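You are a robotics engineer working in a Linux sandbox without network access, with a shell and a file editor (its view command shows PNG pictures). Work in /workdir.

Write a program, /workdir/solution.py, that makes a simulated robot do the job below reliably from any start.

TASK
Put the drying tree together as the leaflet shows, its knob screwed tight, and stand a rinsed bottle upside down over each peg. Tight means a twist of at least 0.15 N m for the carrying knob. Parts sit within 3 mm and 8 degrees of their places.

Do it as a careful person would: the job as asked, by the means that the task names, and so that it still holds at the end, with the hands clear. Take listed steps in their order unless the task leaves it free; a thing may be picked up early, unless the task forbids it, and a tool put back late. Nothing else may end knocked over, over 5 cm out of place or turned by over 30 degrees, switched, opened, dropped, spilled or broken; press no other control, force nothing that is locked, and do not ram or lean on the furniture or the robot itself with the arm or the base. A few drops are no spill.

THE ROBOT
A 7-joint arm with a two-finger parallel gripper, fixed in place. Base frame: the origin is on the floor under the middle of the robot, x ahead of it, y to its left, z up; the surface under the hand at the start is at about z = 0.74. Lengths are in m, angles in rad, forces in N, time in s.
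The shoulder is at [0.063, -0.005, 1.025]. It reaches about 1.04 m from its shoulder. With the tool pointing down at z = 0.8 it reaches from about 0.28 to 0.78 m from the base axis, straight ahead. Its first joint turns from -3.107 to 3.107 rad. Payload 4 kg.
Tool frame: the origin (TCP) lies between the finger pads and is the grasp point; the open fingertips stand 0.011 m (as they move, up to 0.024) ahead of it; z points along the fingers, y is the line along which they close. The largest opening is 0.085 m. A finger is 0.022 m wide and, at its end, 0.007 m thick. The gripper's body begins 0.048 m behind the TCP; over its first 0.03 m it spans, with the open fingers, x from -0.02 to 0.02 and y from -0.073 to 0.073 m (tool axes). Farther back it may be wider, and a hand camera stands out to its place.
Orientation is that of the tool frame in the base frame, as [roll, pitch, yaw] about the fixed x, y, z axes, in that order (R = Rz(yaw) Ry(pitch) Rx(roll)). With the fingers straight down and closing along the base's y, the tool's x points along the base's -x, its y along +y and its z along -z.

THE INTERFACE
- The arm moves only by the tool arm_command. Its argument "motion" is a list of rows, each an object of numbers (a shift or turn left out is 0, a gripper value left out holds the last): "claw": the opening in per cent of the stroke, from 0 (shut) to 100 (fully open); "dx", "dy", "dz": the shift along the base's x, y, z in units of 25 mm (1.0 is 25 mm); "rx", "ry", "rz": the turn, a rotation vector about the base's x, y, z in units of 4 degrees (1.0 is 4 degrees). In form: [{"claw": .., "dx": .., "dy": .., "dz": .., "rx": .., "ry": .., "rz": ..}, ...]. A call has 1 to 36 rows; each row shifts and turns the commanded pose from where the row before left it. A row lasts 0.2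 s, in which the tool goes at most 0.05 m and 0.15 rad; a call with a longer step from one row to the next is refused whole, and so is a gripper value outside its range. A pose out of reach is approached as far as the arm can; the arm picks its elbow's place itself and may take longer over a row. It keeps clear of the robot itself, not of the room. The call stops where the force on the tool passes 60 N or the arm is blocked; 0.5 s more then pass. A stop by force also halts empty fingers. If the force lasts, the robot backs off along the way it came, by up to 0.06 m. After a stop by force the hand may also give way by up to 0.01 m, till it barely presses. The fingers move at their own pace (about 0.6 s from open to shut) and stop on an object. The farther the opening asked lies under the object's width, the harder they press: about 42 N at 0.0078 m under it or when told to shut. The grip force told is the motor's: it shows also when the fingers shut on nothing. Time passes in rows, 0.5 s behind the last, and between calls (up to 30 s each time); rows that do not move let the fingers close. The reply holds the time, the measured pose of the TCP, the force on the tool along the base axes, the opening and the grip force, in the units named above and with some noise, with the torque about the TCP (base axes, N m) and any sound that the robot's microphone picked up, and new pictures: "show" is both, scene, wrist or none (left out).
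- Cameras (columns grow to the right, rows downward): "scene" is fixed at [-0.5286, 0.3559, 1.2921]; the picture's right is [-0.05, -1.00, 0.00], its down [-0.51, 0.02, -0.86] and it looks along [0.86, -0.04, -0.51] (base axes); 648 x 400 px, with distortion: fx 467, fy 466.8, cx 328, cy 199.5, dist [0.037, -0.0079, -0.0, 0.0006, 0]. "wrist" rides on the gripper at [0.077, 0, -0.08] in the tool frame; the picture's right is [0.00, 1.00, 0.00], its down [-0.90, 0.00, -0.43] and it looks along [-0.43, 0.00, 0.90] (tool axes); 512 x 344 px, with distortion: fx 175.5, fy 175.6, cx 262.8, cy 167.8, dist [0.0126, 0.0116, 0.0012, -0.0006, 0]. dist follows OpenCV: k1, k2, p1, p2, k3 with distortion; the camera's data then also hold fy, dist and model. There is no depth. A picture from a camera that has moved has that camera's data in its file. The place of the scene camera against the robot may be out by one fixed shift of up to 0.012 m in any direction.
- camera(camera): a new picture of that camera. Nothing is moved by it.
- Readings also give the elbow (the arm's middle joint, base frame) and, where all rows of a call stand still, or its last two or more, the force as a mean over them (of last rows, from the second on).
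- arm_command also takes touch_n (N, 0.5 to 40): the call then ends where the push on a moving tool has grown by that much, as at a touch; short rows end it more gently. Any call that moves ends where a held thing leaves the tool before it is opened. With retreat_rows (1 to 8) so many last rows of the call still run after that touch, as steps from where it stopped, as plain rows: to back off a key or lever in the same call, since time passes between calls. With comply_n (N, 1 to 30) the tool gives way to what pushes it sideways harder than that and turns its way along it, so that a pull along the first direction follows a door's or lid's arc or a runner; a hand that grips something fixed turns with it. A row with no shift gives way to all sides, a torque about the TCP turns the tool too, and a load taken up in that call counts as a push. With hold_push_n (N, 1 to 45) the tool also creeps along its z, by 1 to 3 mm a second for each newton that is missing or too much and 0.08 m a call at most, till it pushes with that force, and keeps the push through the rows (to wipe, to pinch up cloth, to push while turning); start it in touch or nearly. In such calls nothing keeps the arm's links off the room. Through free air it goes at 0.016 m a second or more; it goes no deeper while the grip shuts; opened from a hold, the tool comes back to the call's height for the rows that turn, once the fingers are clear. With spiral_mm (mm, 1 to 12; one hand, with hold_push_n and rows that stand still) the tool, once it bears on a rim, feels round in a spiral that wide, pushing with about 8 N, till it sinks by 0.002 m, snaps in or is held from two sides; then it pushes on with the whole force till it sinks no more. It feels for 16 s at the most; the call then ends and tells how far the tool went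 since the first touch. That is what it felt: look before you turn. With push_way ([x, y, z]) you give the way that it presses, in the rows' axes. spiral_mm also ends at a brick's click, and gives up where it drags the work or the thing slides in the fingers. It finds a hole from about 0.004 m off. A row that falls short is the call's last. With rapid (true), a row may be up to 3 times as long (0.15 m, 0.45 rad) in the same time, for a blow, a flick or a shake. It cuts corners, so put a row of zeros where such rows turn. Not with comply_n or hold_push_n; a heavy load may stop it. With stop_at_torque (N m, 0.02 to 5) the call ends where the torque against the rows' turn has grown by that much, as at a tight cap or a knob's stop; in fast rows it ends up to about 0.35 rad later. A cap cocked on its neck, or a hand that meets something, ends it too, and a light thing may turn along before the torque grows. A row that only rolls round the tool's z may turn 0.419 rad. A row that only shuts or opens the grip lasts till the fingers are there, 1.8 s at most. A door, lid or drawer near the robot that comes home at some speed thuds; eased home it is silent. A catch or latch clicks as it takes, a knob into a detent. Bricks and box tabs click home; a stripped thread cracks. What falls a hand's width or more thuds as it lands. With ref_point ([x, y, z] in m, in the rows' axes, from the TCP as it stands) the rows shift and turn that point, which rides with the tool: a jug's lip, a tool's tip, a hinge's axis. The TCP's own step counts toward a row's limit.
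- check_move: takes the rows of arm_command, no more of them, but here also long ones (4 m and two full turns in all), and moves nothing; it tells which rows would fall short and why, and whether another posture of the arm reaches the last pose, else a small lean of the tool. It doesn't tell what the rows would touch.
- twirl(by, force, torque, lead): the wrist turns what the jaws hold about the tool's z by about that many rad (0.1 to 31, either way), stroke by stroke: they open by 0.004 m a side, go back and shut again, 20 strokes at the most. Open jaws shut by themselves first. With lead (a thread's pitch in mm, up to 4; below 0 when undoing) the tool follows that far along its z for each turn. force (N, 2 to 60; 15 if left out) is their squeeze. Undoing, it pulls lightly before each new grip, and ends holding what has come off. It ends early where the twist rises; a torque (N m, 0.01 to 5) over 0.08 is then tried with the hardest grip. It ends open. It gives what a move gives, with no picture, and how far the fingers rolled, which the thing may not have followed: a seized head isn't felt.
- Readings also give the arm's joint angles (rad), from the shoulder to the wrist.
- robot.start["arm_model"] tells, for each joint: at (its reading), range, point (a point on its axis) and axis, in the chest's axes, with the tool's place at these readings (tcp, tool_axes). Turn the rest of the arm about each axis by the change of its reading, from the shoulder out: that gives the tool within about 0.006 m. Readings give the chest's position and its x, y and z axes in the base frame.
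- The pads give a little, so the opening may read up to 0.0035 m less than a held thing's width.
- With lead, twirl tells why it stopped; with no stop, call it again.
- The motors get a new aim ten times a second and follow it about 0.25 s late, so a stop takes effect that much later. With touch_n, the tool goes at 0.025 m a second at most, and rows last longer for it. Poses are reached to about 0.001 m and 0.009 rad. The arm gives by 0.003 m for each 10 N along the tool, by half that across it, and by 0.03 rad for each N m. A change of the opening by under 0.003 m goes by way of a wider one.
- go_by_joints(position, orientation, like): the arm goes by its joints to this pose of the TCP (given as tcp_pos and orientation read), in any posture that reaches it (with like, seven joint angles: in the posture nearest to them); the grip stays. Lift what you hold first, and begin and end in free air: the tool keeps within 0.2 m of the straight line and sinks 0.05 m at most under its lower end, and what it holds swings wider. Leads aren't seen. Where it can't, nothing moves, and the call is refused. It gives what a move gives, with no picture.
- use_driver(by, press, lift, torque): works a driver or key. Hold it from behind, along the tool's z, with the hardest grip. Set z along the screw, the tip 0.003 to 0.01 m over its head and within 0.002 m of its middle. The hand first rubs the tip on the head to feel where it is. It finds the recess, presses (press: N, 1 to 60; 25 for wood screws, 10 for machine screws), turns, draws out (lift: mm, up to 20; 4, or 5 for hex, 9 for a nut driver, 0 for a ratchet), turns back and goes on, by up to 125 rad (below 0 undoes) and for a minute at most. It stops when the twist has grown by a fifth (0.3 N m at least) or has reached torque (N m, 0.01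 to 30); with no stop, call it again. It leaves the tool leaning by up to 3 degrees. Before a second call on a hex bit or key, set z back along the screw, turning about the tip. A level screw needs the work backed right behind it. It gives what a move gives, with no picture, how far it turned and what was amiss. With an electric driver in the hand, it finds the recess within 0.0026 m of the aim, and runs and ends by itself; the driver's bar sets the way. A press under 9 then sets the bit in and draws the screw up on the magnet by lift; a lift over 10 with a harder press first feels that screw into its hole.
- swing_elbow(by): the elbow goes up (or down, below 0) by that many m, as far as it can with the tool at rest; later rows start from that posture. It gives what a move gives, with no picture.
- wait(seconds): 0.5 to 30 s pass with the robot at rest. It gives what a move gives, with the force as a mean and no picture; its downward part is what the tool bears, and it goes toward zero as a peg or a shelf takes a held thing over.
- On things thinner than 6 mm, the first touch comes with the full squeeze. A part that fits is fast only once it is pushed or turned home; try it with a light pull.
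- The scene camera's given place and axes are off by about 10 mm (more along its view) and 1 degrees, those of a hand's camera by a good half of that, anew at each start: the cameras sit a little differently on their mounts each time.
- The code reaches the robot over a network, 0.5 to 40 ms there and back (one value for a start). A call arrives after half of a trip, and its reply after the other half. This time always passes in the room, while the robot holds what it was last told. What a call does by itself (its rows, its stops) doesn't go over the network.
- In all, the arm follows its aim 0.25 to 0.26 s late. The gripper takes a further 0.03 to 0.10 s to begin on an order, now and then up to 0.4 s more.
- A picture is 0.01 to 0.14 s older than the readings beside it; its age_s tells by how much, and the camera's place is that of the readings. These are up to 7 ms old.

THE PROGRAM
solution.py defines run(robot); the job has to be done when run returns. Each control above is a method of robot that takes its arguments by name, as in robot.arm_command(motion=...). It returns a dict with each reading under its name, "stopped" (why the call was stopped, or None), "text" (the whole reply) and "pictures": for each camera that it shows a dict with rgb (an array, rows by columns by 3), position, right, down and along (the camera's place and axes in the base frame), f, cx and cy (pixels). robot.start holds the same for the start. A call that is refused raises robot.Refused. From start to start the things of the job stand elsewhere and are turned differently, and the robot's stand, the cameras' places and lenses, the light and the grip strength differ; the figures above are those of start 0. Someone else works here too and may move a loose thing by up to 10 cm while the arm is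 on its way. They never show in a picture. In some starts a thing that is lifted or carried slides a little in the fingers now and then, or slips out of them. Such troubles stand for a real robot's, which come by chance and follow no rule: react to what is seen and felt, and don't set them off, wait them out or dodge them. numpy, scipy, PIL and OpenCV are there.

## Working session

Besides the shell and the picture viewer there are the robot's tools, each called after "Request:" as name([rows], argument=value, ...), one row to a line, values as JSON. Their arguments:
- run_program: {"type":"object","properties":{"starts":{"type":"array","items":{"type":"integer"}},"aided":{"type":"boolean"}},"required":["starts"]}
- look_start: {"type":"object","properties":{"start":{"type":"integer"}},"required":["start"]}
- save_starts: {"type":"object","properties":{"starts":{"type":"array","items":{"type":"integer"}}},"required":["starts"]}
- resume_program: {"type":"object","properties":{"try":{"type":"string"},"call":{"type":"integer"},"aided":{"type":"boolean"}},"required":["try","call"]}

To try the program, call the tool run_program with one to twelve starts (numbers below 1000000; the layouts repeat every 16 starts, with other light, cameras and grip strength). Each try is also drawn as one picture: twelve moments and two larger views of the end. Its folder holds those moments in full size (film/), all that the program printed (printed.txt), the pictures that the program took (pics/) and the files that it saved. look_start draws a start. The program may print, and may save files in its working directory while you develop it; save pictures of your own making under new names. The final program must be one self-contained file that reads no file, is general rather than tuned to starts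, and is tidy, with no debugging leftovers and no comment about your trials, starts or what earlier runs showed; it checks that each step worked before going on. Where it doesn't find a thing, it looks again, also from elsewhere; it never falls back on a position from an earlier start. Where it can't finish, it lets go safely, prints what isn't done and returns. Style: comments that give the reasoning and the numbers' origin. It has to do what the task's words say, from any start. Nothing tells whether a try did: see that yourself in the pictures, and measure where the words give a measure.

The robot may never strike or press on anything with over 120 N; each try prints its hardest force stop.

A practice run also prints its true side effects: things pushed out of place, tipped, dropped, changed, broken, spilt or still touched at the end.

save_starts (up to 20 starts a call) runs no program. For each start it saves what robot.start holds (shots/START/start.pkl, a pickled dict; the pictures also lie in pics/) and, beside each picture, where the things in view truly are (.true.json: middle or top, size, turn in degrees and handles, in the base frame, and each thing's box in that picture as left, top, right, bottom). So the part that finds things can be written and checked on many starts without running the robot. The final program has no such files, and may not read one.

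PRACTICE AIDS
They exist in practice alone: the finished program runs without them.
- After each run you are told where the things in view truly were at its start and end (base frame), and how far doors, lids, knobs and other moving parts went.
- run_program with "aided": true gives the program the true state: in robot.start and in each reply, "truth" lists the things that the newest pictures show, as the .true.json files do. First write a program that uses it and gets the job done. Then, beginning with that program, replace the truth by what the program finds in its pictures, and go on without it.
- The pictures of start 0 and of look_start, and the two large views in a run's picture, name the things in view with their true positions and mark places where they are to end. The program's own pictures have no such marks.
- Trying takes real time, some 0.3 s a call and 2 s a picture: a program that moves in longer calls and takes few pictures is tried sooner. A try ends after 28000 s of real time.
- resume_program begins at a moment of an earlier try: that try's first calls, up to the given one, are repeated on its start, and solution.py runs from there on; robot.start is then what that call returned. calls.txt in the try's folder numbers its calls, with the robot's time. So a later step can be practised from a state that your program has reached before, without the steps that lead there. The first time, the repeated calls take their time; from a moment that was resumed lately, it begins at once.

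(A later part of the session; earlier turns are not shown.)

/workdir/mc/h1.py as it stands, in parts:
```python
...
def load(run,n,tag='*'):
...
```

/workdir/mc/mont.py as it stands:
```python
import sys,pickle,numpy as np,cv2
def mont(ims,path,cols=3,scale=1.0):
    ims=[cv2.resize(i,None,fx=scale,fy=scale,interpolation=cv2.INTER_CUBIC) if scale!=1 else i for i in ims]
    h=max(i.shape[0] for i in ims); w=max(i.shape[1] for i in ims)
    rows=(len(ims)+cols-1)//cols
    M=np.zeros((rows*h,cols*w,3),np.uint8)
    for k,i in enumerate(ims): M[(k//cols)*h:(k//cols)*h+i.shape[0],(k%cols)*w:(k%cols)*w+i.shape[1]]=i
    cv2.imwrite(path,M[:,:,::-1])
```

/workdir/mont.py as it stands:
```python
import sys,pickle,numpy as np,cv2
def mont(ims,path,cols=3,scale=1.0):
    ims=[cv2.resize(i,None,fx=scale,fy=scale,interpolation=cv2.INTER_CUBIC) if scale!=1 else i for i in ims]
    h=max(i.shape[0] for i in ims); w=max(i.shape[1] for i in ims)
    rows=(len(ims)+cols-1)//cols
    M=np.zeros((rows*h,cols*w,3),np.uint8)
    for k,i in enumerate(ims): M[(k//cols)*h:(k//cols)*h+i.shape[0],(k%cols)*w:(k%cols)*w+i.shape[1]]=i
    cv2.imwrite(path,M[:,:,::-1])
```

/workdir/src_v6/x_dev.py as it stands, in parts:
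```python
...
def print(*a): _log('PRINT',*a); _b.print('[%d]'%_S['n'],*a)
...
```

View /workdir/v/a2.png

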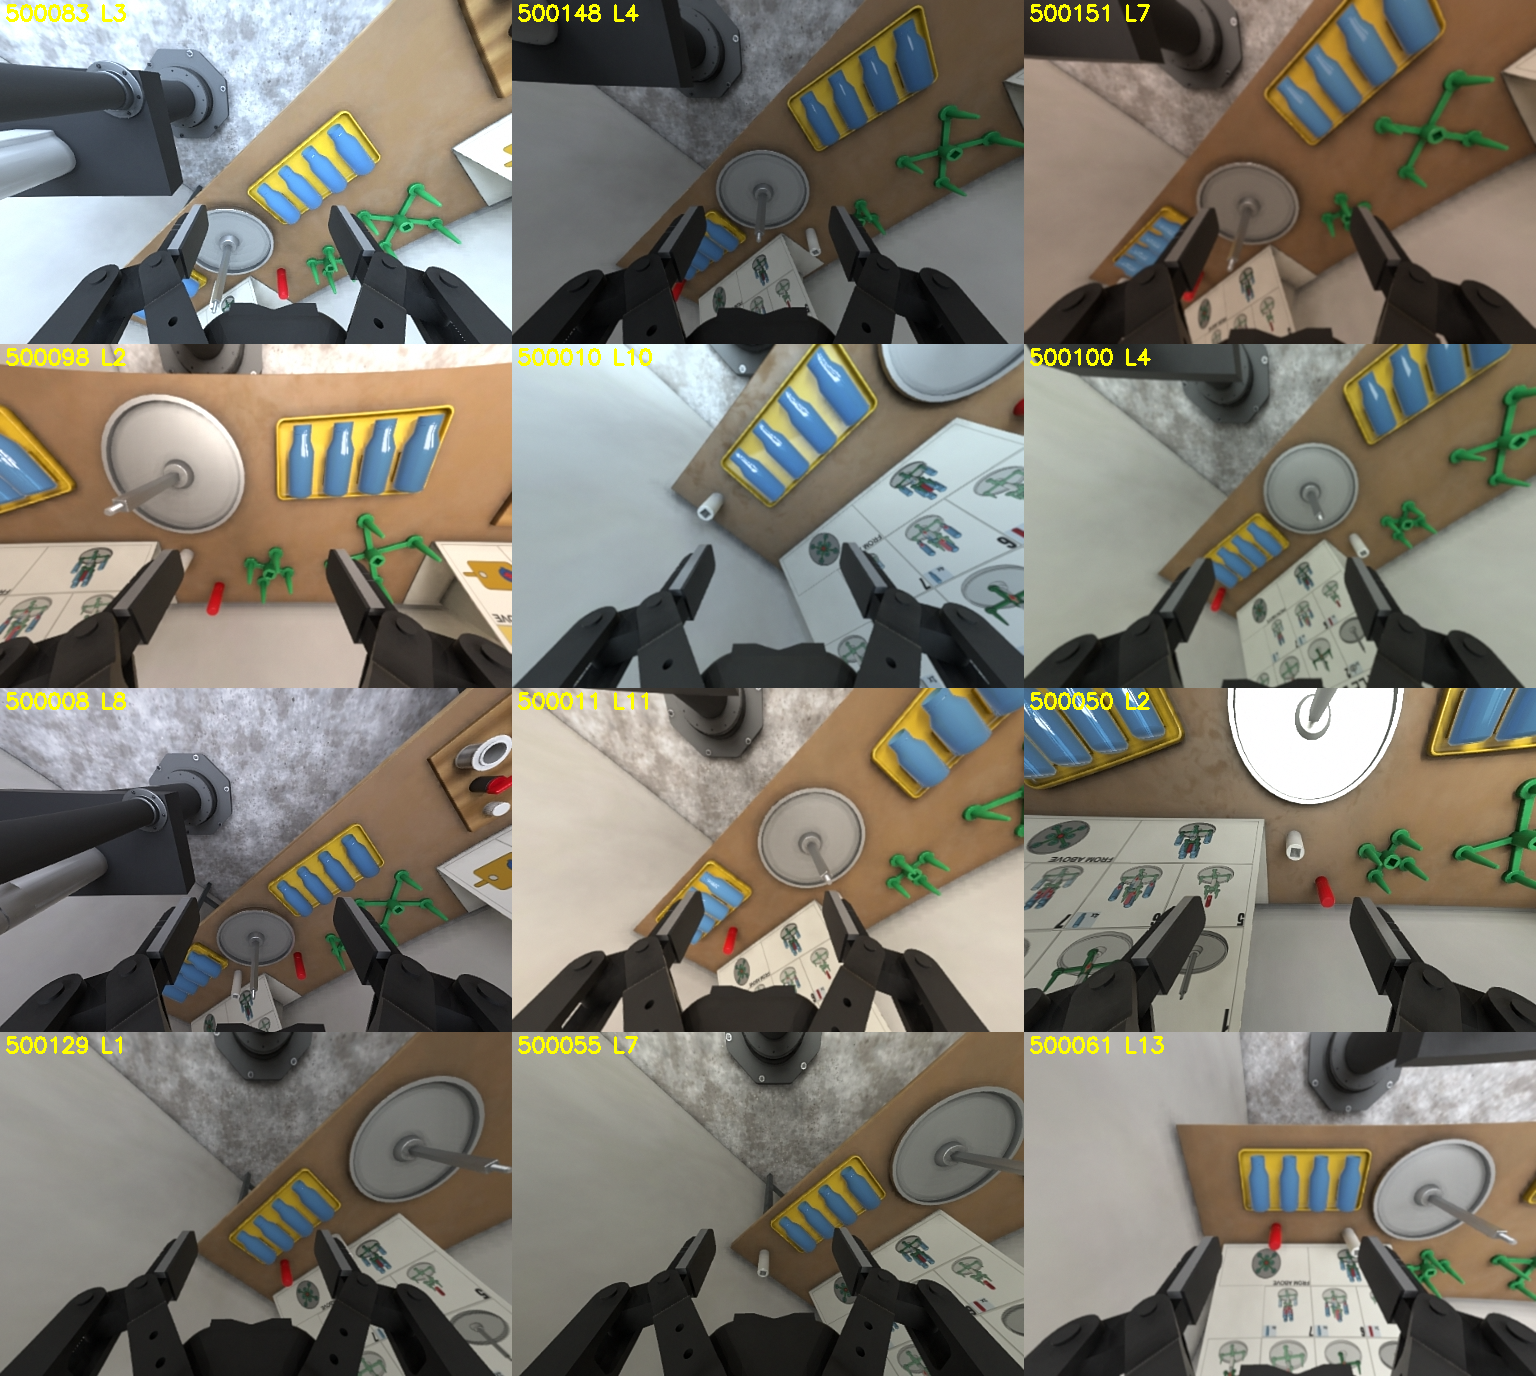

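```bash
cd /workdir; sed -n 1,330p src/80_job.py
```

```text
# --------------------------------------------------------------------------
# Handling
# --------------------------------------------------------------------------

# Once a part is on its post, rubbing pushes with up to 3 N (then the dish
# slides), and that is no reason to stop.
RUBBING = 6


class Place:
    """Where one part belongs: at a point in the axes of the part that bears
    it, down a post or peg that ends at the height top."""

    def __init__(self, shape, base, point, top):
        self.shape, self.base, self.point = shape, base, np.array(point)
        self.depth = top - point[2]
        self.shifts = 0  # how often a part has been moved on the bench for it
        self.reseatings = 0  # how often its part has been set down anew

    def seats(self):
        """The part's pose there, in all the ways in which it may be turned."""
        seat = upright(self.base.T @ pose(self.point))
        return np.array([seat @ yawed(angle * DEG)
                         for angle in np.arange(0, 360, 360 / (self.shape.turns or 48))])

    def offset(self, thing):
        return thing.middle() - Thing(self.shape, self.seats()[0]).middle()

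    def holds(self, thing):
        """A part that is down on its post or peg has less play than the task's
        3 mm and 8 degrees; one that is not is off by far more. Pictures may
        add 3 mm."""
        turn = min(norm(difference(seat, thing.T)[3:]) for seat in self.seats())
        return (norm(self.offset(thing)) < 0.006 and
                (turn if self.shape.paint == "green" else lean(thing.T)) < 8 * DEG)


class Hand(Scout):
    """Takes parts and puts them down, looking before and after each step."""

    def __init__(self, robot):
        super().__init__(robot)
        self.grip, self.puts = None, 0  # and how often a put has been tried with it
        # The held part's pose in tool axes, as gripped or after the last slide;
        # the pose that fitted the picture best then, and how well.
        self.first_hold = self.seeming_hold = self.first_score = None
        self.taken = None  # how it lay, and the tool's pose and posture there

    @contextmanager
    def dip(self):
        """Whatever happens down there, the hand comes straight up again."""
        top = self.arm.T[2, 3]
        try:
            yield
        finally:
            self.rise(top - TABLE)

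    def hover(self, T):
        """How far a part with this pose has to be lifted: off the post, if need be."""
        on_post = norm((T - self.dish.T)[:2, 3]) < 0.02
        return max(HOVER, on_post * (TABLE + STUD_TOP + 0.02 - T[2, 3]))

    def way(self, thing, place):
        """A grip that takes a part to a place, and the posture over it; or none.
        The turn of a sleeve's bore shows only when it stands."""
        if not (thing.shape is SLEEVE and thing.lies()):
            with suppress(Refusal):
                return self.world.plan(thing, *grips(thing), self.hover(thing.T),
                                       place.seats(), place.depth + HEADROOM)
        return None

    def pick(self, place):
        """A loose part for this place and its way there; or none. One that is
        in the way there goes first; then far ones, while the tree leaves the
        most ways open."""
        world = self.world
        loose = sorted(world.all(place.shape, mounted=False), key=lambda thing: (
            norm(place.offset(thing)) > 0.07,
            world.doubt * world.dice.random() - norm(thing.middle() - world.chain.shoulder)))
        return next(((thing, *way) for thing in loose if (way := self.way(thing, place))), None)

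    def see_loose(self, thing, view):
        """Measure a loose part from over it, and see that the plan still holds."""
        planned = thing.T
        if not self.track(thing, [view]):
            self.lose(thing, "is no longer where it was")
        self.settle(thing, [view])
        change = difference(planned, thing.T)
        if norm(change[:3]) > 0.01 or norm(change[3:]) > 8 * DEG:
            self.unsure_near = thing.middle()
            raise Trouble(f"the {thing.shape.name} has moved")

    def note_bumps(self):
        """Something is in the way under one fingertip or the other. Keep clear
        of both places until a grip has worked."""
        arm = self.arm
        for y in np.array([-1, 1]) * (arm.width / 2 + 0.0035):
            tip = apply(arm.T, np.array([0, y, fingertip(arm.width)]))
            self.world.bumps.append((tip - 0.02 * UP, tip - 0.004 * UP, 0.006))

    def take(self, thing, grip, q):
        """Grip a part and lift it."""
        arm, world, shape = self.arm, self.world, thing.shape
        hover = UP * self.hover(thing.T)
        arm.claw(opening(grip))
        self.travel(q, shifted(thing.T @ grip.pose, hover))
        view = self.look()
        if thing.place:  # little of it shows among its neighbours
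            self.see_tree(view)
        else:
            self.see_loose(thing, view)
        T = thing.T @ grip.pose
        if shape is SLEEVE and not thing.lies():
            self.eye.fit_turn([thing], [view], self.things)
        if not arm.can_reach(T):
            raise Trouble(f"the arm cannot reach the {shape.name} that way")
        arm.line(shifted(T, hover))
        with self.dip():
            # A touch in the last 3 mm is a tip on the tray, and does no harm.
            if not arm.line(T, touch_n=TOUCH) and arm.T[2, 3] > T[2, 3] + 0.003:
                self.note_bumps()
                self.unsure_near = thing.middle()
                raise Trouble(f"the hand touched something on its way to the {shape.name}")
            arm.claw(0)
            if abs(arm.width - grip.width) > 0.005:
                arm.claw(opening(grip))
                self.unsure_near = thing.middle()
                raise Trouble(f"the fingers did not close on the {shape.name}")
            thing.place, world.bumps = None, []
            # Closing pads centre the part and set its axis square to them.
            hold = inverse(arm.T) @ thing.T
            point, axis = apply(inverse(arm.T), T[:3, 3]), hold[:3, 2]
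            hold = pose(point * (1, 0, 1), np.cross(axis, axis * (1, 0, 1))) @ shifted(hold, -point)
            world.held, world.hold, self.first_hold = thing, hold, hold
            self.grip, self.taken, self.puts = grip, (arm.T @ hold, T, q), 0
            self.first_score, self.seeming_hold = self.fit_held(self.look(), hold, 0.004, 0.07, 8)
        self.check_grip()

    def check_grip(self):
        """See that the part is still between the fingers. The opening may read
        up to 3.5 mm under its width."""
        arm, world, thing = self.arm, self.world, self.world.held
        if thing and (arm.reply["stopped"] or arm.width < self.grip.width - 0.004):
            arm.claw(0)
            if arm.width < 0.003:
                thing.T, world.held = arm.T @ world.hold, None
                self.rise(0.15)  # clear of it, however it has landed
                self.lose(thing, "slipped out of the fingers")

    def fit_held(self, view, hold, slide=0.001, swing=0.012, reach=4):
        """Fit the held part, which can slide and swing between the pads, may
        roll about the stretch that is gripped, and hardly moves in any other
        way. Gives the fit's score and the part's pose in tool axes."""
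        thing, tool = self.world.held, view.tool
        thing.T = tool @ hold
        # The spread about the TCP in tool axes, carried over to the part's origin.
        lever, axis = thing.T[:3, 3] - tool[:3, 3], thing.T[:3, 2]
        M = np.kron(np.eye(2), tool[:3, :3])
        M[:3, 3:] = np.cross(tool[:3, :3].T, lever).T
        spread = M * (slide, 0.0005, slide, 0.008, swing, 0.008)
        roll = 0.05 * np.r_[np.cross(axis, lever), axis]
        reaches = [r for r in (12, 8, 4, 3, 2, 2) if r <= reach]
        self.eye.fit([(thing, [view], spread @ spread.T + np.outer(roll, roll))],
                     self.things, reaches)
        return view.closeness(thing, self.things), inverse(tool) @ thing.T

    def see_held(self, view):
        """Measure how the part sits in the fingers. So near the lens, a small
        error of the camera's place looks like a slide. So slides are measured
        against the picture taken on gripping, and believed only where they fit
        clearly better; a swing only where it fits better still."""
        world, seeming = self.world, self.seeming_hold
        # A few points find some edge wherever they are laid: it takes 25 to
        # tell a slide, and 60 to tell a swing from one.
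        count = view.match(world.held, self.things)[0]
        if count < 25:
            return
        score = self.fit_held(view, seeming)[0]
        if score < max(self.first_score - 0.1, 0.5):
            slides = [pose((x, 0, z)) for x, z in [(0, 0), (0, 0.008), (0.008, 0), (-0.008, 0)]]
            swings = [pose(turn=(0, angle * DEG, 0)) for angle in (7, -7, 15, -15)]
            bar = max(score + 0.12, 0.5)
            searches = [(slides, 0.012), (slides + swings, 0.1)]
            for starts, swing in searches if count > 60 else searches[:1]:
                slid = max((self.fit_held(view, start @ seeming, 0.006, swing, 12)
                            for start in starts), key=lambda fit: fit[0])
                if slid[0] > bar:
                    score, self.seeming_hold = slid
                    bar = score + 0.04
            if self.seeming_hold is not seeming:
                self.first_hold = self.first_hold @ inverse(seeming) @ self.seeming_hold
        if score > 0.4:
            world.hold = self.fit_held(view, self.first_hold)[1]
        world.held.T = view.tool @ world.hold
        if score <= 0.4:
            raise Trouble(f"the {world.held.shape.name} does not show in the fingers as it should")

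    def release(self):
        thing = self.world.held
        thing.T, self.world.held = self.arm.T @ self.world.hold, None
        self.arm.claw(opening(self.grip))

    def set_down(self, seats=None):
        """Put the held part down in one of these poses, or as it lay before;
        failing that, take the hand back to where it gripped, which was free."""
        arm, world = self.arm, self.world
        rest, T, q = self.taken
        if seats is None:
            turns = range(0, 360, 15) if world.held.shape.turns == 0 else [0]
            seats = np.array([rest @ yawed(turn * DEG) for turn in turns])
        poses, hover = seats @ inverse(world.hold), self.hover(rest)
        with suppress(Refusal):
            i, q = world.choose(poses, hover, opening(self.grip), arm.q, 1 + poses[:, 2, 2])
            T = poses[i]
        self.travel(q, shifted(T, UP * hover))
        with self.dip():
            if arm.line(shifted(T, UP * 0.005), touch_n=TOUCH):
                arm.line(shifted(T, UP * -0.005), step=0.001, touch_n=TOUCH)
            self.check_grip()
            self.release()

    def lies_free(self, thing):
        """Whether a part lies where it can be gripped in the usual way."""
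        grip = grips(thing)[0]
        with suppress(Refusal):
            self.world.choose(thing.T @ grip.pose, HOVER, opening(grip), self.arm.q)
            return thing.lies()
        return False

    def spare_seats(self, thing):
        """Sets of poses on bare spots of the bench from which a part can be
        taken in the usual way, or will be a step nearer to that."""
        shape, world = thing.shape, self.world
        spots = [spot for spot in world.room.bare_spots(self.overviews)
                 if 0.35 < norm((spot - world.chain.shoulder)[:2]) < 0.75 and
                 all(norm((spot - other.middle())[:2]) > 0.09 for other in self.things)]
        spots.sort(key=lambda spot: norm(spot - thing.middle()) + world.doubt * world.dice.random())
        standing = [np.eye(4)] + [Thing(shape, np.eye(4)).reversed()] * (shape is SLEEVE)
        lying = [pose(UP * height, (0, tilt, 0)) @ pose(-UP * length(shape) / 2, UP * roll * DEG)
                 for tilt, height, _ in shape.rests if tilt == 90 * DEG
                 for roll in range(0, 360, 60)]
        # A knob or bottle is laid down, so that it cannot topple. But if a bottle
        # could be gripped as it lies, the trouble is at its peg: held from
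        # above, it gets to any.
        stand = shape.turns or shape is BOTTLE and self.lies_free(thing)
        for rests in [standing, lying] if stand else [lying]:
            if rests and spots:
                yield np.array([pose(spot, UP * turn * DEG) @ rest for spot in spots[:4]
                                for turn in range(0, 360, 30) for rest in rests])

    def shift(self, shape):
        """No such part can be put into the tree from where it is: move one to
        a bare spot first."""
        world = self.world
        for thing in sorted(world.all(shape, mounted=False), key=lambda _: world.dice.random()):
            for seats, (grip, costs) in itertools.product(self.spare_seats(thing),
                                                          makeshift_grips(thing)):
                try:
                    grip, q = world.plan(thing, grip, costs, self.hover(thing.T), seats, HOVER)
                except Refusal:
                    continue
                self.take(thing, grip, q)
                self.set_down(seats)
                if lean(thing.T) > 135 * DEG and shape is SLEEVE:  # its ends are alike
                    thing.T = thing.reversed()
                return
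        for thing in world.all(shape, mounted=False):  # things may lie otherwise than they seemed
            self.unsure_near, world.bumps = thing.middle(), []
        raise Trouble(f"no {shape.name} that can be gripped was found")

    def force(self):
        """The mean force on the tool at rest; it is good to 0.3 N."""
        return np.array(self.arm.call("wait", seconds=0.5)["mean force"])

    def engaged(self):
        """Whether the held part is on its post, and not on top of it: lifted
        by a hair and moved sideways, it then meets the post."""
        arm, T = self.arm, self.arm.T
        across = heading(bearing(T[:3, 1]))  # the pads bear this way best
        pushes = []
        for side in (1, -1):
            arm.line(shifted(T, 0.0015 * UP + 0.0022 * side * across))
            pushes.append(-self.force() @ across)
        arm.line(T)
        return pushes[0] - pushes[1] > 1.5

    def put(self, place):
        """Slide the held part down its post or peg, and let go."""
        arm, world, thing = self.arm, self.world, self.world.held
        name, top = thing.shape.name, place.depth
        self.puts += 1
        i, q = world.choose(place.seats() @ inverse(world.hold), top + HEADROOM,
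                            opening(self.grip), arm.q)

        def aim(height):
            return shifted(place.seats()[i] @ inverse(world.hold), UP * height)

        def measure():
            self.check_grip()
            view = self.look()
            self.see_held(view)
            self.see_tree(view)
            return difference(aim(0), arm.T)

        def lower(start, aside):
            """In stages, since each takes out what the one before went astray;
            the square post begins 16 mm under the top. The last one creeps."""
            stages = [(z, 0.005) for z in top - np.array([0.006, 0.013, 0.026])
                      if 0.003 < z < start]
            for z, step in stages + [(0.003, 0.005), (-0.001, 0.001)]:
                limit = RUBBING if arm.T[2, 3] < aim(top - 0.022)[2, 3] else TOUCH
                if not arm.line(shifted(aim(z), aside), step=step, touch_n=limit):
                    break

        self.travel(q, aim(top + HEADROOM))
        with self.dip():
            for _ in range(5):
                off = measure()
                if norm(off[:2]) < 0.002 and off[2] < top + 0.013 and norm(off[3:]) < 2 * DEG:
                    break
                arm.line(aim(top + 0.01), step=0.01, touch_n=TOUCH)
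            else:
                raise Trouble(f"the {name} could not be lined up")
            unloaded, aside = np.array(arm.reply["mean force"]), np.zeros(3)
            for catch in range(7):
                lower(off[2], aside)
                off = measure()
                push = (arm.reply["mean force"] - unloaded) * (1, 1, 0)
                # A held part's height is known to some 3 mm. The knob goes only
```

```bash
cd /workdir; sed -n 331,800p src/80_job.py
```

```text
                # 8 mm down its stud, so there the hand feels for it as well.
                if off[2] < 0.005 and (top > 0.02 or self.engaged()):
                    break
                # Give way to a post that pushes sideways. On a flat end, feel
                # round in steps of about a bore's play.
                if norm(push) > 1:
                    aside = off[:3] * (1, 1, 0) + 0.001 * push / norm(push)
                else:
                    aside = 0.0005 * (2 + catch // 2) * heading(catch * 144 * DEG)
                arm.line(shifted(aim(max(off[2], 0) + 0.002), aside))
            else:
                self.tree_moved = True  # for all that is known
                raise Trouble(f"the {name} caught {1000 * off[2]:.0f} mm over its seat")
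            self.release()
            thing.T, thing.place = place.seats()[i], place

    def sits(self, thing, views, least=0.5):
        """Whether these pictures show a part in its place."""
        was = thing.T
        if not (self.track(thing, views, PEGGED if thing.shape is BOTTLE else SEATED, least) and
                thing.place.holds(thing)):
            thing.T = was
        return thing.T is not was

    def inspect(self, thing):
        """See that a part has stayed in its place. Where the picture from
        here leaves doubt, look from three more sides."""
        view = self.look()
        self.see_tree(view)
        if not self.sits(thing, [view]):
            self.judge(thing)

    def look_over(self, point):
        stations = self.sides(point * (1, 1, 0) + UP * (TABLE + VIEWING), (110, 0, -110))
        views = [view for station in stations for view in self.look_from(*station)]
        if not views:
            raise Trouble("the hand cannot get over the tree")
        self.see_tree(*views)
        return views

    def judge(self, thing):
        views = self.look_over(thing.middle())
        if self.sits(thing, views):
            return
        if not self.track(thing, views, RESTING):
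            self.lose(thing, "is not to be seen in its place")
        if not thing.place.holds(thing):
            thing.place = None
            raise Trouble(f"the {thing.shape.name} does not sit right")


# --------------------------------------------------------------------------
# The job
# --------------------------------------------------------------------------

ATTEMPTS = 14  # for each step
PUTS = 3  # with one grip
SHIFTS = 6  # for one place; a part may have to be freed first and stood up then
TWIST = 0.25  # N m; 0.15 is asked for, and the wrist's reading is noisy
LEAD = 1.25  # mm a turn, as for an M8 stud


class Job(Hand):

    def __init__(self, robot):
        super().__init__(robot)
        self.home = self.arm.T
        self.tight = self.knob_jammed = False
        self.vain_searches = 0

    def persist(self, step, *arguments):
        """Do a step. After a trouble, find out how things stand and try anew,
        with other grips and ways. Tells whether the step was done."""
        for attempt in range(ATTEMPTS):
            self.world.doubt = 0.15 * attempt
            try:
                self.check_grip()
                if self.tree_moved:
                    self.refind_dish()
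                step(*arguments)
                return True
            except Trouble as trouble:
                print(f"Trouble: {trouble}")
        return False

    def occupant(self, place):
        return next((thing for thing in self.things if thing.place is place), None)

    def recover(self, place):
        """Find out how things lie after a mishap. A part that went missing
        near its place may have dropped into it."""
        near, seat = self.unsure_near, place.seats()[0]
        if place.shape in self.missing() and norm((near - seat[:3, 3])[:2]) < 0.04:
            views = self.look_over(seat[:3, 3])
            thing = Thing(place.shape, seat)
            thing.place = place
            if not self.occupant(place) and self.sits(thing, views, 0.7):
                self.things.append(thing)
        self.search(near)

    def fetch(self, place):
        """Get a part for this place into the hand."""
        world, shape = self.world, place.shape
        if not world.all(shape, mounted=False) and self.vain_searches < 2:
            self.search(self.dish.T[:3, 3], most=24)
            self.vain_searches += not world.all(shape, mounted=False)
        while not (choice := self.pick(place)):
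            if place.shifts == SHIFTS:
                raise Trouble(f"the {shape.name} cannot be brought to its place")
            self.shift(shape)
            place.shifts += 1
        self.take(*choice)

    def fill(self, place):
        """Bring a part to its place, from wherever the last attempt ended."""
        world, thing = self.world, self.world.held
        if thing and (self.puts >= PUTS or self.grip.makeshift or thing.shape is not place.shape):
            self.set_down()
            if thing.shape is KNOB and thing.lies():  # its ends look much alike
                thing.T = thing.reversed()
        if self.unsure_near is not None and not world.held:
            self.recover(place)
        if not world.held and not self.occupant(place):
            self.fetch(place)
        if world.held:
            self.put(place)
        self.inspect(self.occupant(place))

    def tighten(self, place):
        """Screw the knob down, the hand in line with the post."""
        arm, world = self.arm, self.world
        if not self.occupant(place):
            self.fill(place)
        knob = self.occupant(place)
        grip, costs = grips(knob)
        poses = upright(knob.T) @ grip.pose[costs == 0]
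        i, q = world.choose(poses, 0.04, opening(grip), arm.q)
        arm.claw(opening(grip))
        self.travel(q, shifted(poses[i], UP * 0.04))
        self.see_knob(knob)
        T = shifted(poses[i], (self.dish.T - poses[i])[:3, 3] * (1, 1, 0))
        with self.dip():
            arm.line(shifted(T, UP * 0.025))
            if not arm.line(T, touch_n=TOUCH):
                raise Trouble("the hand touched something on its way to the knob")
            if self.knob_jammed:  # back to the start of the thread
                arm.call("twirl", by=-7, force=20, lead=-LEAD)
            # The thread takes 38 rad, and a call gives some 15.
            for _ in range(5):
                stopped = arm.call("twirl", by=31, force=20, torque=TWIST, lead=LEAD)["stopped"]
                if stopped:
                    break
            knob.T = shifted(knob.T, UP * (arm.T[2, 3] - T[2, 3]))
            arm.claw(opening(grip))
        # From above its height is known to some 2 mm. One that has jammed
        # stops within a turn, 6 mm high.
        proud = self.see_knob(knob)
        firm = "rose to the torque" in (stopped or "")
        self.tight, self.knob_jammed = firm and proud < 0.004, firm and proud >= 0.004
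        if not self.tight:
            raise Trouble(f"the knob is not tight, {1000 * proud:.0f} mm over its seat ({stopped})")

    def see_knob(self, knob):
        """See that the knob is on its stud, and how far it has yet to go down."""
        view = self.look()
        self.see_tree(view)
        if not self.track(knob, [view], (0.0005, 0.0005, 0.005, 0.008, 0.008, FREE), 0.4):
            self.judge(knob)
        home = STACK[-1][1] - THREAD
        knob.place.point[2] = np.clip(knob.T[2, 3] - TABLE, home, home + THREAD)
        return knob.T[2, 3] - TABLE - home

    def pegs(self, star):
        """A star's pegs. The hand comes at them best from the left or right,
        so the one behind goes first, while it is still free there, and then
        the one in front."""
        out = heading(bearing(star.T[:3, 3] - self.world.chain.shoulder))
        places = [Place(BOTTLE, star, (x, y, DISC_TOP), PEG_TOP) for x, y, _ in star.shape.grips]
        return sorted(places, key=lambda place: -abs(star.T[:3, :3] @ place.point @ out + 0.003))

    def finish(self, pegs):
        """Look at the bottles from above, and put right what is not."""
        for place in pegs:
            if not self.occupant(place):
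                self.fill(place)
        views = self.look_over(self.dish.T[:3, 3])
        bottles = [self.occupant(place) for place in pegs]
        for thing in bottles:
            if self.match(thing, views)[0] >= 40 and not self.sits(thing, views):
                self.judge(thing)
        # A bottle's 2.8 mm of play use up nearly all of the 3 mm allowed, and
        # these pictures are good to 0.5 mm. One near the edge is set down anew,
        # before the next tier is begun.
        for thing, place in zip(bottles[-4:], pegs[-4:]):
            if norm(place.offset(thing)[:2]) > 0.0022 and place.reseatings < 2:
                place.reseatings += 1
                if way := self.way(thing, place):
                    self.take(thing, *way)
                    return self.finish(pegs)

    def work(self):
        """The leaflet's steps in their order. Each rests on the one before,
        except that one bottle does not depend on another."""
        if not self.persist(self.survey):
            return
        places = [Place(shape, self.dish, (0, 0, height), STUD_TOP) for shape, height in STACK]
        steps = [(self.fill, place) for place in places] + [(self.tighten, places[-1])]
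        if not all(self.persist(*step) for step in steps):
            return
        pegs = []
        for star in [self.occupant(place) for place in places[::2]]:
            for place in self.pegs(star):
                pegs.append(place)
                self.persist(self.fill, place)
            self.persist(self.finish, pegs)

    def withdraw(self):
        """Let go of anything that is held, and go back to over where the hand began."""
        if self.world.held:
            self.set_down()
        self.rise(VIEWING)
        if self.world.room:
            self.look_from(self.home[:3, 3] * (1, 1, 0) + UP * (TABLE + CLEAR),
                           bearing(self.home[:3, 0]))

    def report(self):
        undone = [f"{count - len(self.world.all(shape, mounted=True))} x {shape.name} not in place"
                  for shape, count in KIT if len(self.world.all(shape, mounted=True)) < count]
        undone += ["knob not tight"] * (not self.tight) + ["hand not empty"] * bool(self.world.held)
        print("Not done: " + "; ".join(undone) if undone else "The tree and its bottles are up.")


def run(robot):
    job = Job(robot)
    job.work()
    job.tree_moved = False  # no need to look for the dish any more
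    job.persist(job.withdraw)
    job.report()
```

```bash
cd /workdir; cat runs/019_start8071/printed.txt; python3 - <<'E'
import json,glob,numpy as np
for f in sorted(glob.glob('runs/019_start8071/pics/*_wrist.json'))[12:62]:
    d=json.load(open(f))
    print(f[-14:-11], np.round(d['position'],3), np.round(d['along'],2), np.round(d['right'],2))
print(d)
E
grep -n "SLEEVE\|BORE" src/20_shapes.py; sed -n '/^def square/,/^LARGE/p' src/20_shapes.py | head -5
```

```text
Trouble: the spacer sleeve caught 89 mm over its seat
Trouble: the spacer sleeve caught 94 mm over its seat
Trouble: the spacer sleeve caught 94 mm over its seat
The tree and its bottles are up.
033 [0.764 0.157 1.116] [-0.13 -0.13 -0.98] [ 0.73 -0.68 -0.  ]
039 [0.209 0.679 0.938] [ 0.33 -0.27 -0.9 ] [0.63 0.77 0.  ]
045 [0.208 0.678 0.856] [ 0.33 -0.28 -0.9 ] [ 0.63  0.77 -0.01]
050 [0.384 0.315 1.053] [ 0.37 -0.23 -0.9 ] [0.53 0.85 0.  ]
052 [0.384 0.312 1.03 ] [ 0.37 -0.22 -0.91] [ 0.5   0.86 -0.  ]
060 [0.384 0.314 0.879] [ 0.37 -0.22 -0.9 ] [ 0.51  0.86 -0.  ]
064 [0.384 0.314 1.054] [ 0.36 -0.22 -0.91] [ 0.51  0.86 -0.01]
067 [0.703 0.055 0.956] [ 0.15 -0.56 -0.81] [ 0.97  0.26 -0.  ]
073 [0.704 0.056 0.876] [ 0.15 -0.56 -0.81] [0.97 0.26 0.  ]
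077 [0.37  0.399 1.073] [ 0.53 -0.25 -0.81] [ 0.43  0.9  -0.  ]
079 [0.368 0.396 1.049] [ 0.54 -0.22 -0.81] [0.39 0.92 0.  ]
085 [0.37  0.396 1.018] [ 0.53 -0.22 -0.82] [ 0.39  0.92 -0.  ]
089 [0.37  0.396 1.017] [ 0.53 -0.23 -0.82] [ 0.39  0.92 -0.  ]
094 [0.368 0.396 1.016] [ 0.54 -0.23 -0.81] [0.39 0.92 0.  ]
098 [0.369 0.395 1.017] [ 0.54 -0.22 -0.81] [0.39 0.92 0.  ]
103 [0.368 0.396 1.016] [ 0.54 -0.23 -0.81] [0.39 0.92 0.  ]
107 [0.367 0.394 1.018] [ 0.54 -0.22 -0.81] [0.38 0.92 0.  ]
111 [0.37  0.396 1.017] [ 0.53 -0.23 -0.82] [ 0.39  0.92 -0.  ]
117 [0.398 0.412 1.201] [ 0.32 -0.29 -0.9 ] [ 0.68  0.74 -0.  ]
120 [0.51  0.308 1.2  ] [-0.32  0.29 -0.9 ] [-0.68 -0.73 -0.  ]
122 [0.495 0.297 1.2  ] [-0.25  0.35 -0.9 ] [-0.81 -0.59 -0.  ]
124 [0.525 0.377 1.2  ] [-0.42 -0.1  -0.9 ] [ 0.22 -0.97  0.  ]
127 [0.462 0.436 1.2  ] [-0.07 -0.43 -0.9 ] [ 0.99 -0.16  0.  ]
129 [0.385 0.401 1.199] [ 0.37 -0.23 -0.9 ] [0.53 0.85 0.  ]
132 [0.37  0.397 1.073] [ 0.53 -0.24 -0.81] [ 0.4   0.91 -0.  ]
134 [0.37  0.398 1.048] [ 0.54 -0.24 -0.81] [0.42 0.91 0.01]
139 [0.372 0.4   1.023] [ 0.52 -0.26 -0.81] [0.44 0.9  0.  ]
143 [0.37  0.4   1.023] [ 0.53 -0.25 -0.81] [0.43 0.9  0.  ]
148 [0.369 0.402 1.021] [ 0.53 -0.26 -0.81] [ 0.43  0.9  -0.01]
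152 [0.369 0.399 1.022] [ 0.53 -0.25 -0.81] [0.43 0.9  0.01]
156 [0.372 0.401 1.023] [ 0.52 -0.26 -0.81] [ 0.44  0.9  -0.01]
161 [0.37  0.4   1.022] [ 0.53 -0.25 -0.81] [ 0.43  0.9  -0.  ]
165 [0.37  0.401 1.021] [ 0.53 -0.26 -0.81] [ 0.44  0.9  -0.  ]
170 [0.398 0.412 1.2  ] [ 0.31 -0.29 -0.91] [ 0.68  0.73 -0.  ]
173 [0.509 0.308 1.199] [-0.32  0.29 -0.9 ] [-0.68 -0.74 -0.  ]
175 [0.497 0.298 1.2  ] [-0.25  0.34 -0.9 ] [-0.81 -0.59  0.  ]
177 [0.525 0.377 1.2  ] [-0.42 -0.1  -0.9 ] [ 0.22 -0.97  0.  ]
179 [0.462 0.436 1.199] [-0.07 -0.43 -0.9 ] [ 0.99 -0.16  0.  ]
182 [0.385 0.401 1.2  ] [ 0.37 -0.23 -0.9 ] [0.53 0.85 0.  ]
184 [0.372 0.401 1.073] [ 0.52 -0.26 -0.81] [ 0.44  0.9  -0.  ]
186 [0.37  0.4   1.046] [ 0.53 -0.26 -0.81] [ 0.43  0.9  -0.  ]
191 [0.371 0.4   1.023] [ 0.53 -0.25 -0.81] [0.43 0.9  0.  ]
196 [0.37  0.401 1.022] [ 0.52 -0.26 -0.81] [0.44 0.9  0.  ]
200 [0.369 0.4   1.022] [ 0.53 -0.26 -0.81] [0.44 0.9  0.  ]
204 [0.37  0.401 1.021] [ 0.53 -0.26 -0.81] [ 0.43  0.9  -0.01]
208 [0.371 0.4   1.022] [ 0.53 -0.26 -0.81] [ 0.43  0.9  -0.  ]
213 [0.37  0.4   1.023] [ 0.53 -0.25 -0.81] [0.43 0.9  0.  ]
217 [0.37  0.4   1.022] [ 0.53 -0.25 -0.81] [0.43 0.9  0.  ]
222 [0.398 0.412 1.2  ] [ 0.32 -0.29 -0.9 ] [0.68 0.73 0.  ]
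225 [0.51  0.308 1.2  ] [-0.32  0.3  -0.9 ] [-0.68 -0.73 -0.  ]
{'position': [0.5098, 0.308, 1.1998], 'right': [-0.68, -0.7333, -0.0024], 'down': [-0.6621, 0.6126, 0.4317], 'along': [-0.3151, 0.2951, -0.902], 'f': 175.5, 'cx': 262.8, 'cy': 167.8, 'fy': 175.6, 'dist': [0.0126, 0.0116, 0.0012, -0.0006, 0], 'model': 'radial', 'age_s': 0.038}
11:POST_HALF, BORE_HALF = 0.0068, 0.0075  # so a bore has 0.7 mm of play each way
61:    bore = [loop(square(BORE_HALF, hub_height), "dark")]
82:SLEEVE = Shape(
84:    [loop(square(BORE_HALF, 0.07), "dark"), loop(square(BORE_HALF, 0), "dark", -UP)],
106:STACK = [(LARGE_STAR, COLLAR_TOP), (SLEEVE, 0.052), (SMALL_STAR, 0.122), (KNOB, 0.147 + THREAD)]
107:KIT = [(LARGE_STAR, 1), (SMALL_STAR, 1), (BOTTLE, 8), (KNOB, 1), (SLEEVE, 1)]
def square(half, z):
    return np.array([[half, half, z], [-half, half, z], [-half, -half, z], [half, -half, z]])


def turned(paint, profile, at=(0, 0)):
```

```bash
cd /workdir; cat src/20_shapes.py | sed -n 1,200p
```

```text
# --------------------------------------------------------------------------
# The parts. Their sizes were measured in close-up pictures. A part's origin
# is the middle of its underside as it stands in the finished tree, z is up,
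# and x is square to its square bore.
# --------------------------------------------------------------------------

COLLAR_TOP = 0.022  # the large star rests here
POST_TOP = 0.146  # end of the square post
STUD_TOP = 0.162  # end of the threaded stud
POST_HALF, BORE_HALF = 0.0068, 0.0075  # so a bore has 0.7 mm of play each way
DISC_TOP, PEG_TOP = 0.0075, 0.062  # a bottle stands on the disc round a peg

# A convex piece: its corners, and a cylinder (ends a and b, radius r) that
# stands for it in collision checks.
Solid = namedtuple("Solid", "points paint a b r")
# A line on a part that is seen when all of its faces (normals) are.
Crease = namedtuple("Crease", "points paint faces")
# grips: points on vertical, round stretches of that width for the fingers.
# turns: in how many ways it fits round its own axis (0: any).
# rests: the ways it can lie on the bench, as (lean, height of its origin,
# heights of level cuts that show its footprint).
Shape = namedtuple("Shape", "name paint solids creases grips width turns rests")


def circle(radius, z, at=(0, 0)):
    a = np.linspace(0, 2 * np.pi, 64 if radius > 0.05 else 24, endpoint=False)
    return np.c_[at[0] + radius * np.cos(a), at[1] + radius * np.sin(a), a * 0 + z]


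def square(half, z):
    return np.array([[half, half, z], [-half, half, z], [-half, -half, z], [half, -half, z]])


def turned(paint, profile, at=(0, 0)):
    """A piece turned about a vertical axis; profile lists (radius, z)."""
    points = np.concatenate([circle(r, z, at) for r, z in profile])
    return Solid(points, paint, (*at, profile[0][1]), (*at, profile[-1][1]),
                 max(r for r, _ in profile))


def loop(points, paint, face=UP):
    return Crease(np.r_[points, points[:1]], paint, [face])


def star_shape(name, reach, hub_height, first_arm):
    solids = [turned("green", [(0.015, 0), (0.015, hub_height - 0.0005)])]
    grips = []
    for angle in first_arm + np.arange(4) * 90 * DEG:
        x, y, _ = reach * heading(angle)
        bar = np.array(list(itertools.product((0, reach), (-0.006, 0.006), (0.001, 0.0065))))
        solids += [
            Solid(apply(yawed(angle), bar), "green", (0, 0, 0.002), (x, y, 0.002), 0.0065),
            turned("green", [(0.0155, 0.002), (0.0155, DISC_TOP)], (x, y)),
            turned("green", [(0.0075, DISC_TOP), (0.007, 0.031), (0.0055, 0.043)], (x, y)),
            turned("green", [(0.0055, 0.043), (0.0033, 0.0595), (0.002, PEG_TOP)], (x, y)),
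        ]
        # A star is held by the foot of a peg. Held by the hub, the palm would
        # meet the post long before the large star is down.
        grips.append((x, y, 0.026))
    bore = [loop(square(BORE_HALF, hub_height), "dark")]
    return Shape(name, "green", solids, bore, grips, 0.015, 4, [(0, 0, [0.004])])


def dish_shape():
    foot, top = square(POST_HALF, COLLAR_TOP), square(POST_HALF, POST_TOP)
    solids = [
        turned("grey", [(0.110, 0), (0.115, 0.018)]),
        turned("steel", [(0.026, 0.007), (0.020, COLLAR_TOP - 0.001)]),
        Solid(np.r_[foot, top], "dark", (0, 0, COLLAR_TOP), (0, 0, POST_TOP), 0.0096),
        turned("steel", [(0.0037, POST_TOP), (0.0037, STUD_TOP)]),
    ]
    creases = [Crease(top[[k - 1, k]], "steel", [heading(k * 90 * DEG), UP]) for k in range(4)]
    return Shape("drip dish", "grey", solids, creases, [], 0, 4, [])


DISH = dish_shape()
# The leaflet's view from above has the small star's pegs between those of the
# large one; the bores are set so that this follows by itself.
LARGE_STAR = star_shape("large peg star", 0.086, 0.030, 45 * DEG)
SMALL_STAR = star_shape("small peg star", 0.044, 0.025, 0.0)
SLEEVE = Shape(
    "spacer sleeve", "white", [turned("white", [(0.014, 0.0005), (0.014, 0.0695)])],
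    [loop(square(BORE_HALF, 0.07), "dark"), loop(square(BORE_HALF, 0), "dark", -UP)],
    [(0, 0, 0.060)], 0.028, 4,
    [(0, 0, [0.004, 0.035, 0.066]), (90 * DEG, 0.014, [0.014])])
KNOB = Shape(
    "carrying knob", "red",
    [turned("red", [(0.013, 0), (0.013, 0.064), (0.011, 0.0685)])], [],
    [(0, 0, 0.057)], 0.026, 0,
    [(0, 0, [0.004, 0.035, 0.064]), (90 * DEG, 0.013, [0.013])])
# A bottle's origin is its mouth. Lying in a tray, its axis is 23.5 mm up.
NECK = 0.027
BOTTLE = Shape(
    "bottle", "blue",
    [turned("blue", [(0.0136, 0), (0.0133, 0.0215)]),
     turned("blue", [(0.0133, 0.0215), (0.0198, 0.038), (0.0198, 0.1065), (0.0163, 0.1104)])], [],
    [(0, 0, 0.088)], 0.040, 0,
    [(90 * DEG, 0.0235, [0.0235]), (0, 0, [0.042, 0.07, 0.10]),
     (180 * DEG, 0.110, [0.008, 0.04, 0.068])])

# The leaflet's steps 2 to 5, each with the height at which the part comes to
# rest: the collar, plus the 30 mm hub, the 70 mm sleeve and the 25 mm hub in
# turn. The knob stands on the start of its thread until it is screwed down.
THREAD = 0.007
STACK = [(LARGE_STAR, COLLAR_TOP), (SLEEVE, 0.052), (SMALL_STAR, 0.122), (KNOB, 0.147 + THREAD)]
KIT = [(LARGE_STAR, 1), (SMALL_STAR, 1), (BOTTLE, 8), (KNOB, 1), (SLEEVE, 1)]


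def length(shape):
    return shape.solids[0].a[2] + shape.solids[-1].b[2]


class Thing:
    """One part in the room, and the pose T at which it was last seen."""

    def __init__(self, shape, T):
        self.shape, self.T = shape, T
        self.place = None  # its place in the tree, once it has been put there

    def middle(self):
        return apply(self.T, UP * length(self.shape) / 2)

    def lies(self):
        return 45 * DEG < lean(self.T) < 135 * DEG

    def reversed(self):
        """Its pose if its two ends had been mistaken for each other."""
        return self.T @ pose(UP * length(self.shape), (np.pi, 0, 0))


# --------------------------------------------------------------------------
# The hand, in tool axes: from the task's figures and a side view of it.
# --------------------------------------------------------------------------

STROKE = 0.085


def fingertip(width):
    """How far the tips stand ahead of the TCP. They swing on 57 mm links,
    from 11 mm when open to about 24 mm when shut."""
    return np.sqrt(0.057 ** 2 - (width / 2 - 0.005) ** 2) - 0.033


def hand_links(width):
    """Bars in the y-z plane: (one end, other end, half thickness, half width)."""
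    h, tip = width / 2, fingertip(width)
    inner, outer = (h + 0.007, tip - 0.045), (h + 0.023, tip - 0.043)
    knuckle = (0.054 + 0.22 * h, -0.052 - 0.35 * h)
    finger = [
        ((h + 0.0035, tip - 0.0035), (h + 0.0035, tip - 0.036), 0.0035, 0.011),
        ((h + 0.008, tip - 0.016), (h + 0.009, tip - 0.040), 0.004, 0.008),
        (inner, outer, 0.007, 0.0135),
        (outer, knuckle, 0.007, 0.0135),
        (knuckle, (0.034, -0.080), 0.007, 0.007),
        (inner, (0.013, -0.075), 0.007, 0.0195),
    ]
    other = [((-a[0], a[1]), (-b[0], b[1]), t, w) for a, b, t, w in finger]
    body = [((-0.026, -0.071), (0.026, -0.071), 0.015, 0.020),
            ((-0.020, -0.095), (0.020, -0.095), 0.018, 0.037)]
    return finger + other + body


def hand_boxes(width):
    """The corners of each link."""
    boxes = []
    for a, b, t, w in hand_links(width):
        a, b = np.array(a), np.array(b)
        e = t * (b - a) / norm(b - a)
        n = np.array([-e[1], e[0]])
        boxes.append(np.array([(x, *(end + side * n)) for x in (-w, w)
                               for end in (a - e, b + e) for side in (-1, 1)]))
    return boxes


@lru_cache
def hand_balls(width):
    """Balls (x, y, z, radius) that fill the hand and the wrist."""
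    balls = []
    for a, b, t, w in hand_links(width):
        steps = int(np.ceil(norm(np.subtract(b, a)) / (2.2 * t))) + 1
        for y, z in np.linspace(a, b, steps):
            for x in np.linspace(t - w, w - t, int(np.ceil(w / t - 0.3))):
                balls.append((x, y, z, 1.15 * t))
    balls += [(0, 0, z, 0.041) for z in np.arange(-0.12, -0.27, -0.028)]
    balls += [(0, 0, -0.31, 0.062)]  # wrist joint
    balls += [(0.083, 0, -0.09, 0.024), (0.055, 0, -0.10, 0.012)]  # camera on its stalk
    balls += [(0.056, y, -0.135, 0.022) for y in (-0.028, 0, 0.028)]  # housing above it
    balls += [(-0.046, 0, z, 0.017) for z in (-0.078, -0.10)]  # plug at the back
    return np.array(balls)


def part_balls(shape):
    """Balls that fill a part, in its own axes."""
    balls = []
    for solid in shape.solids:
        a, b = np.array(solid.a), np.array(solid.b)
        inset = min(0.5, 0.8 * solid.r / norm(b - a))
        for s in np.linspace(inset, 1 - inset, int(norm(b - a) / (1.5 * solid.r)) + 1):
            balls.append((*(a + s * (b - a)), solid.r))
```

```bash
cd /workdir; python3 - <<'E'
import cv2,numpy as np,glob
from mont import mont
print([f[-13:-10] for f in sorted(glob.glob('runs/019_start8071/pics/*_wrist.png'))[58:85]])
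ims=[]
for n in ['067','073','079','085','134','139']:
    im=cv2.imread(f'runs/019_start8071/pics/{n}_wrist.png')[:,:,::-1]
    im=cv2.resize(im[60:300,140:400],None,fx=2,fy=2,interpolation=cv2.INTER_CUBIC).copy(); cv2.putText(im,n,(5,20),0,0.7,(255,255,0),2); ims.append(im)
mont(ims,'v/a1.png',3)
E
```

```text
['213', '217', '222', '225', '227', '229', '231', '233', '244', '249', '252', '254', '261', '264', '267', '273', '277', '279', '284', '290', '293', '297', '303', '307', '309', '313', '321']
```

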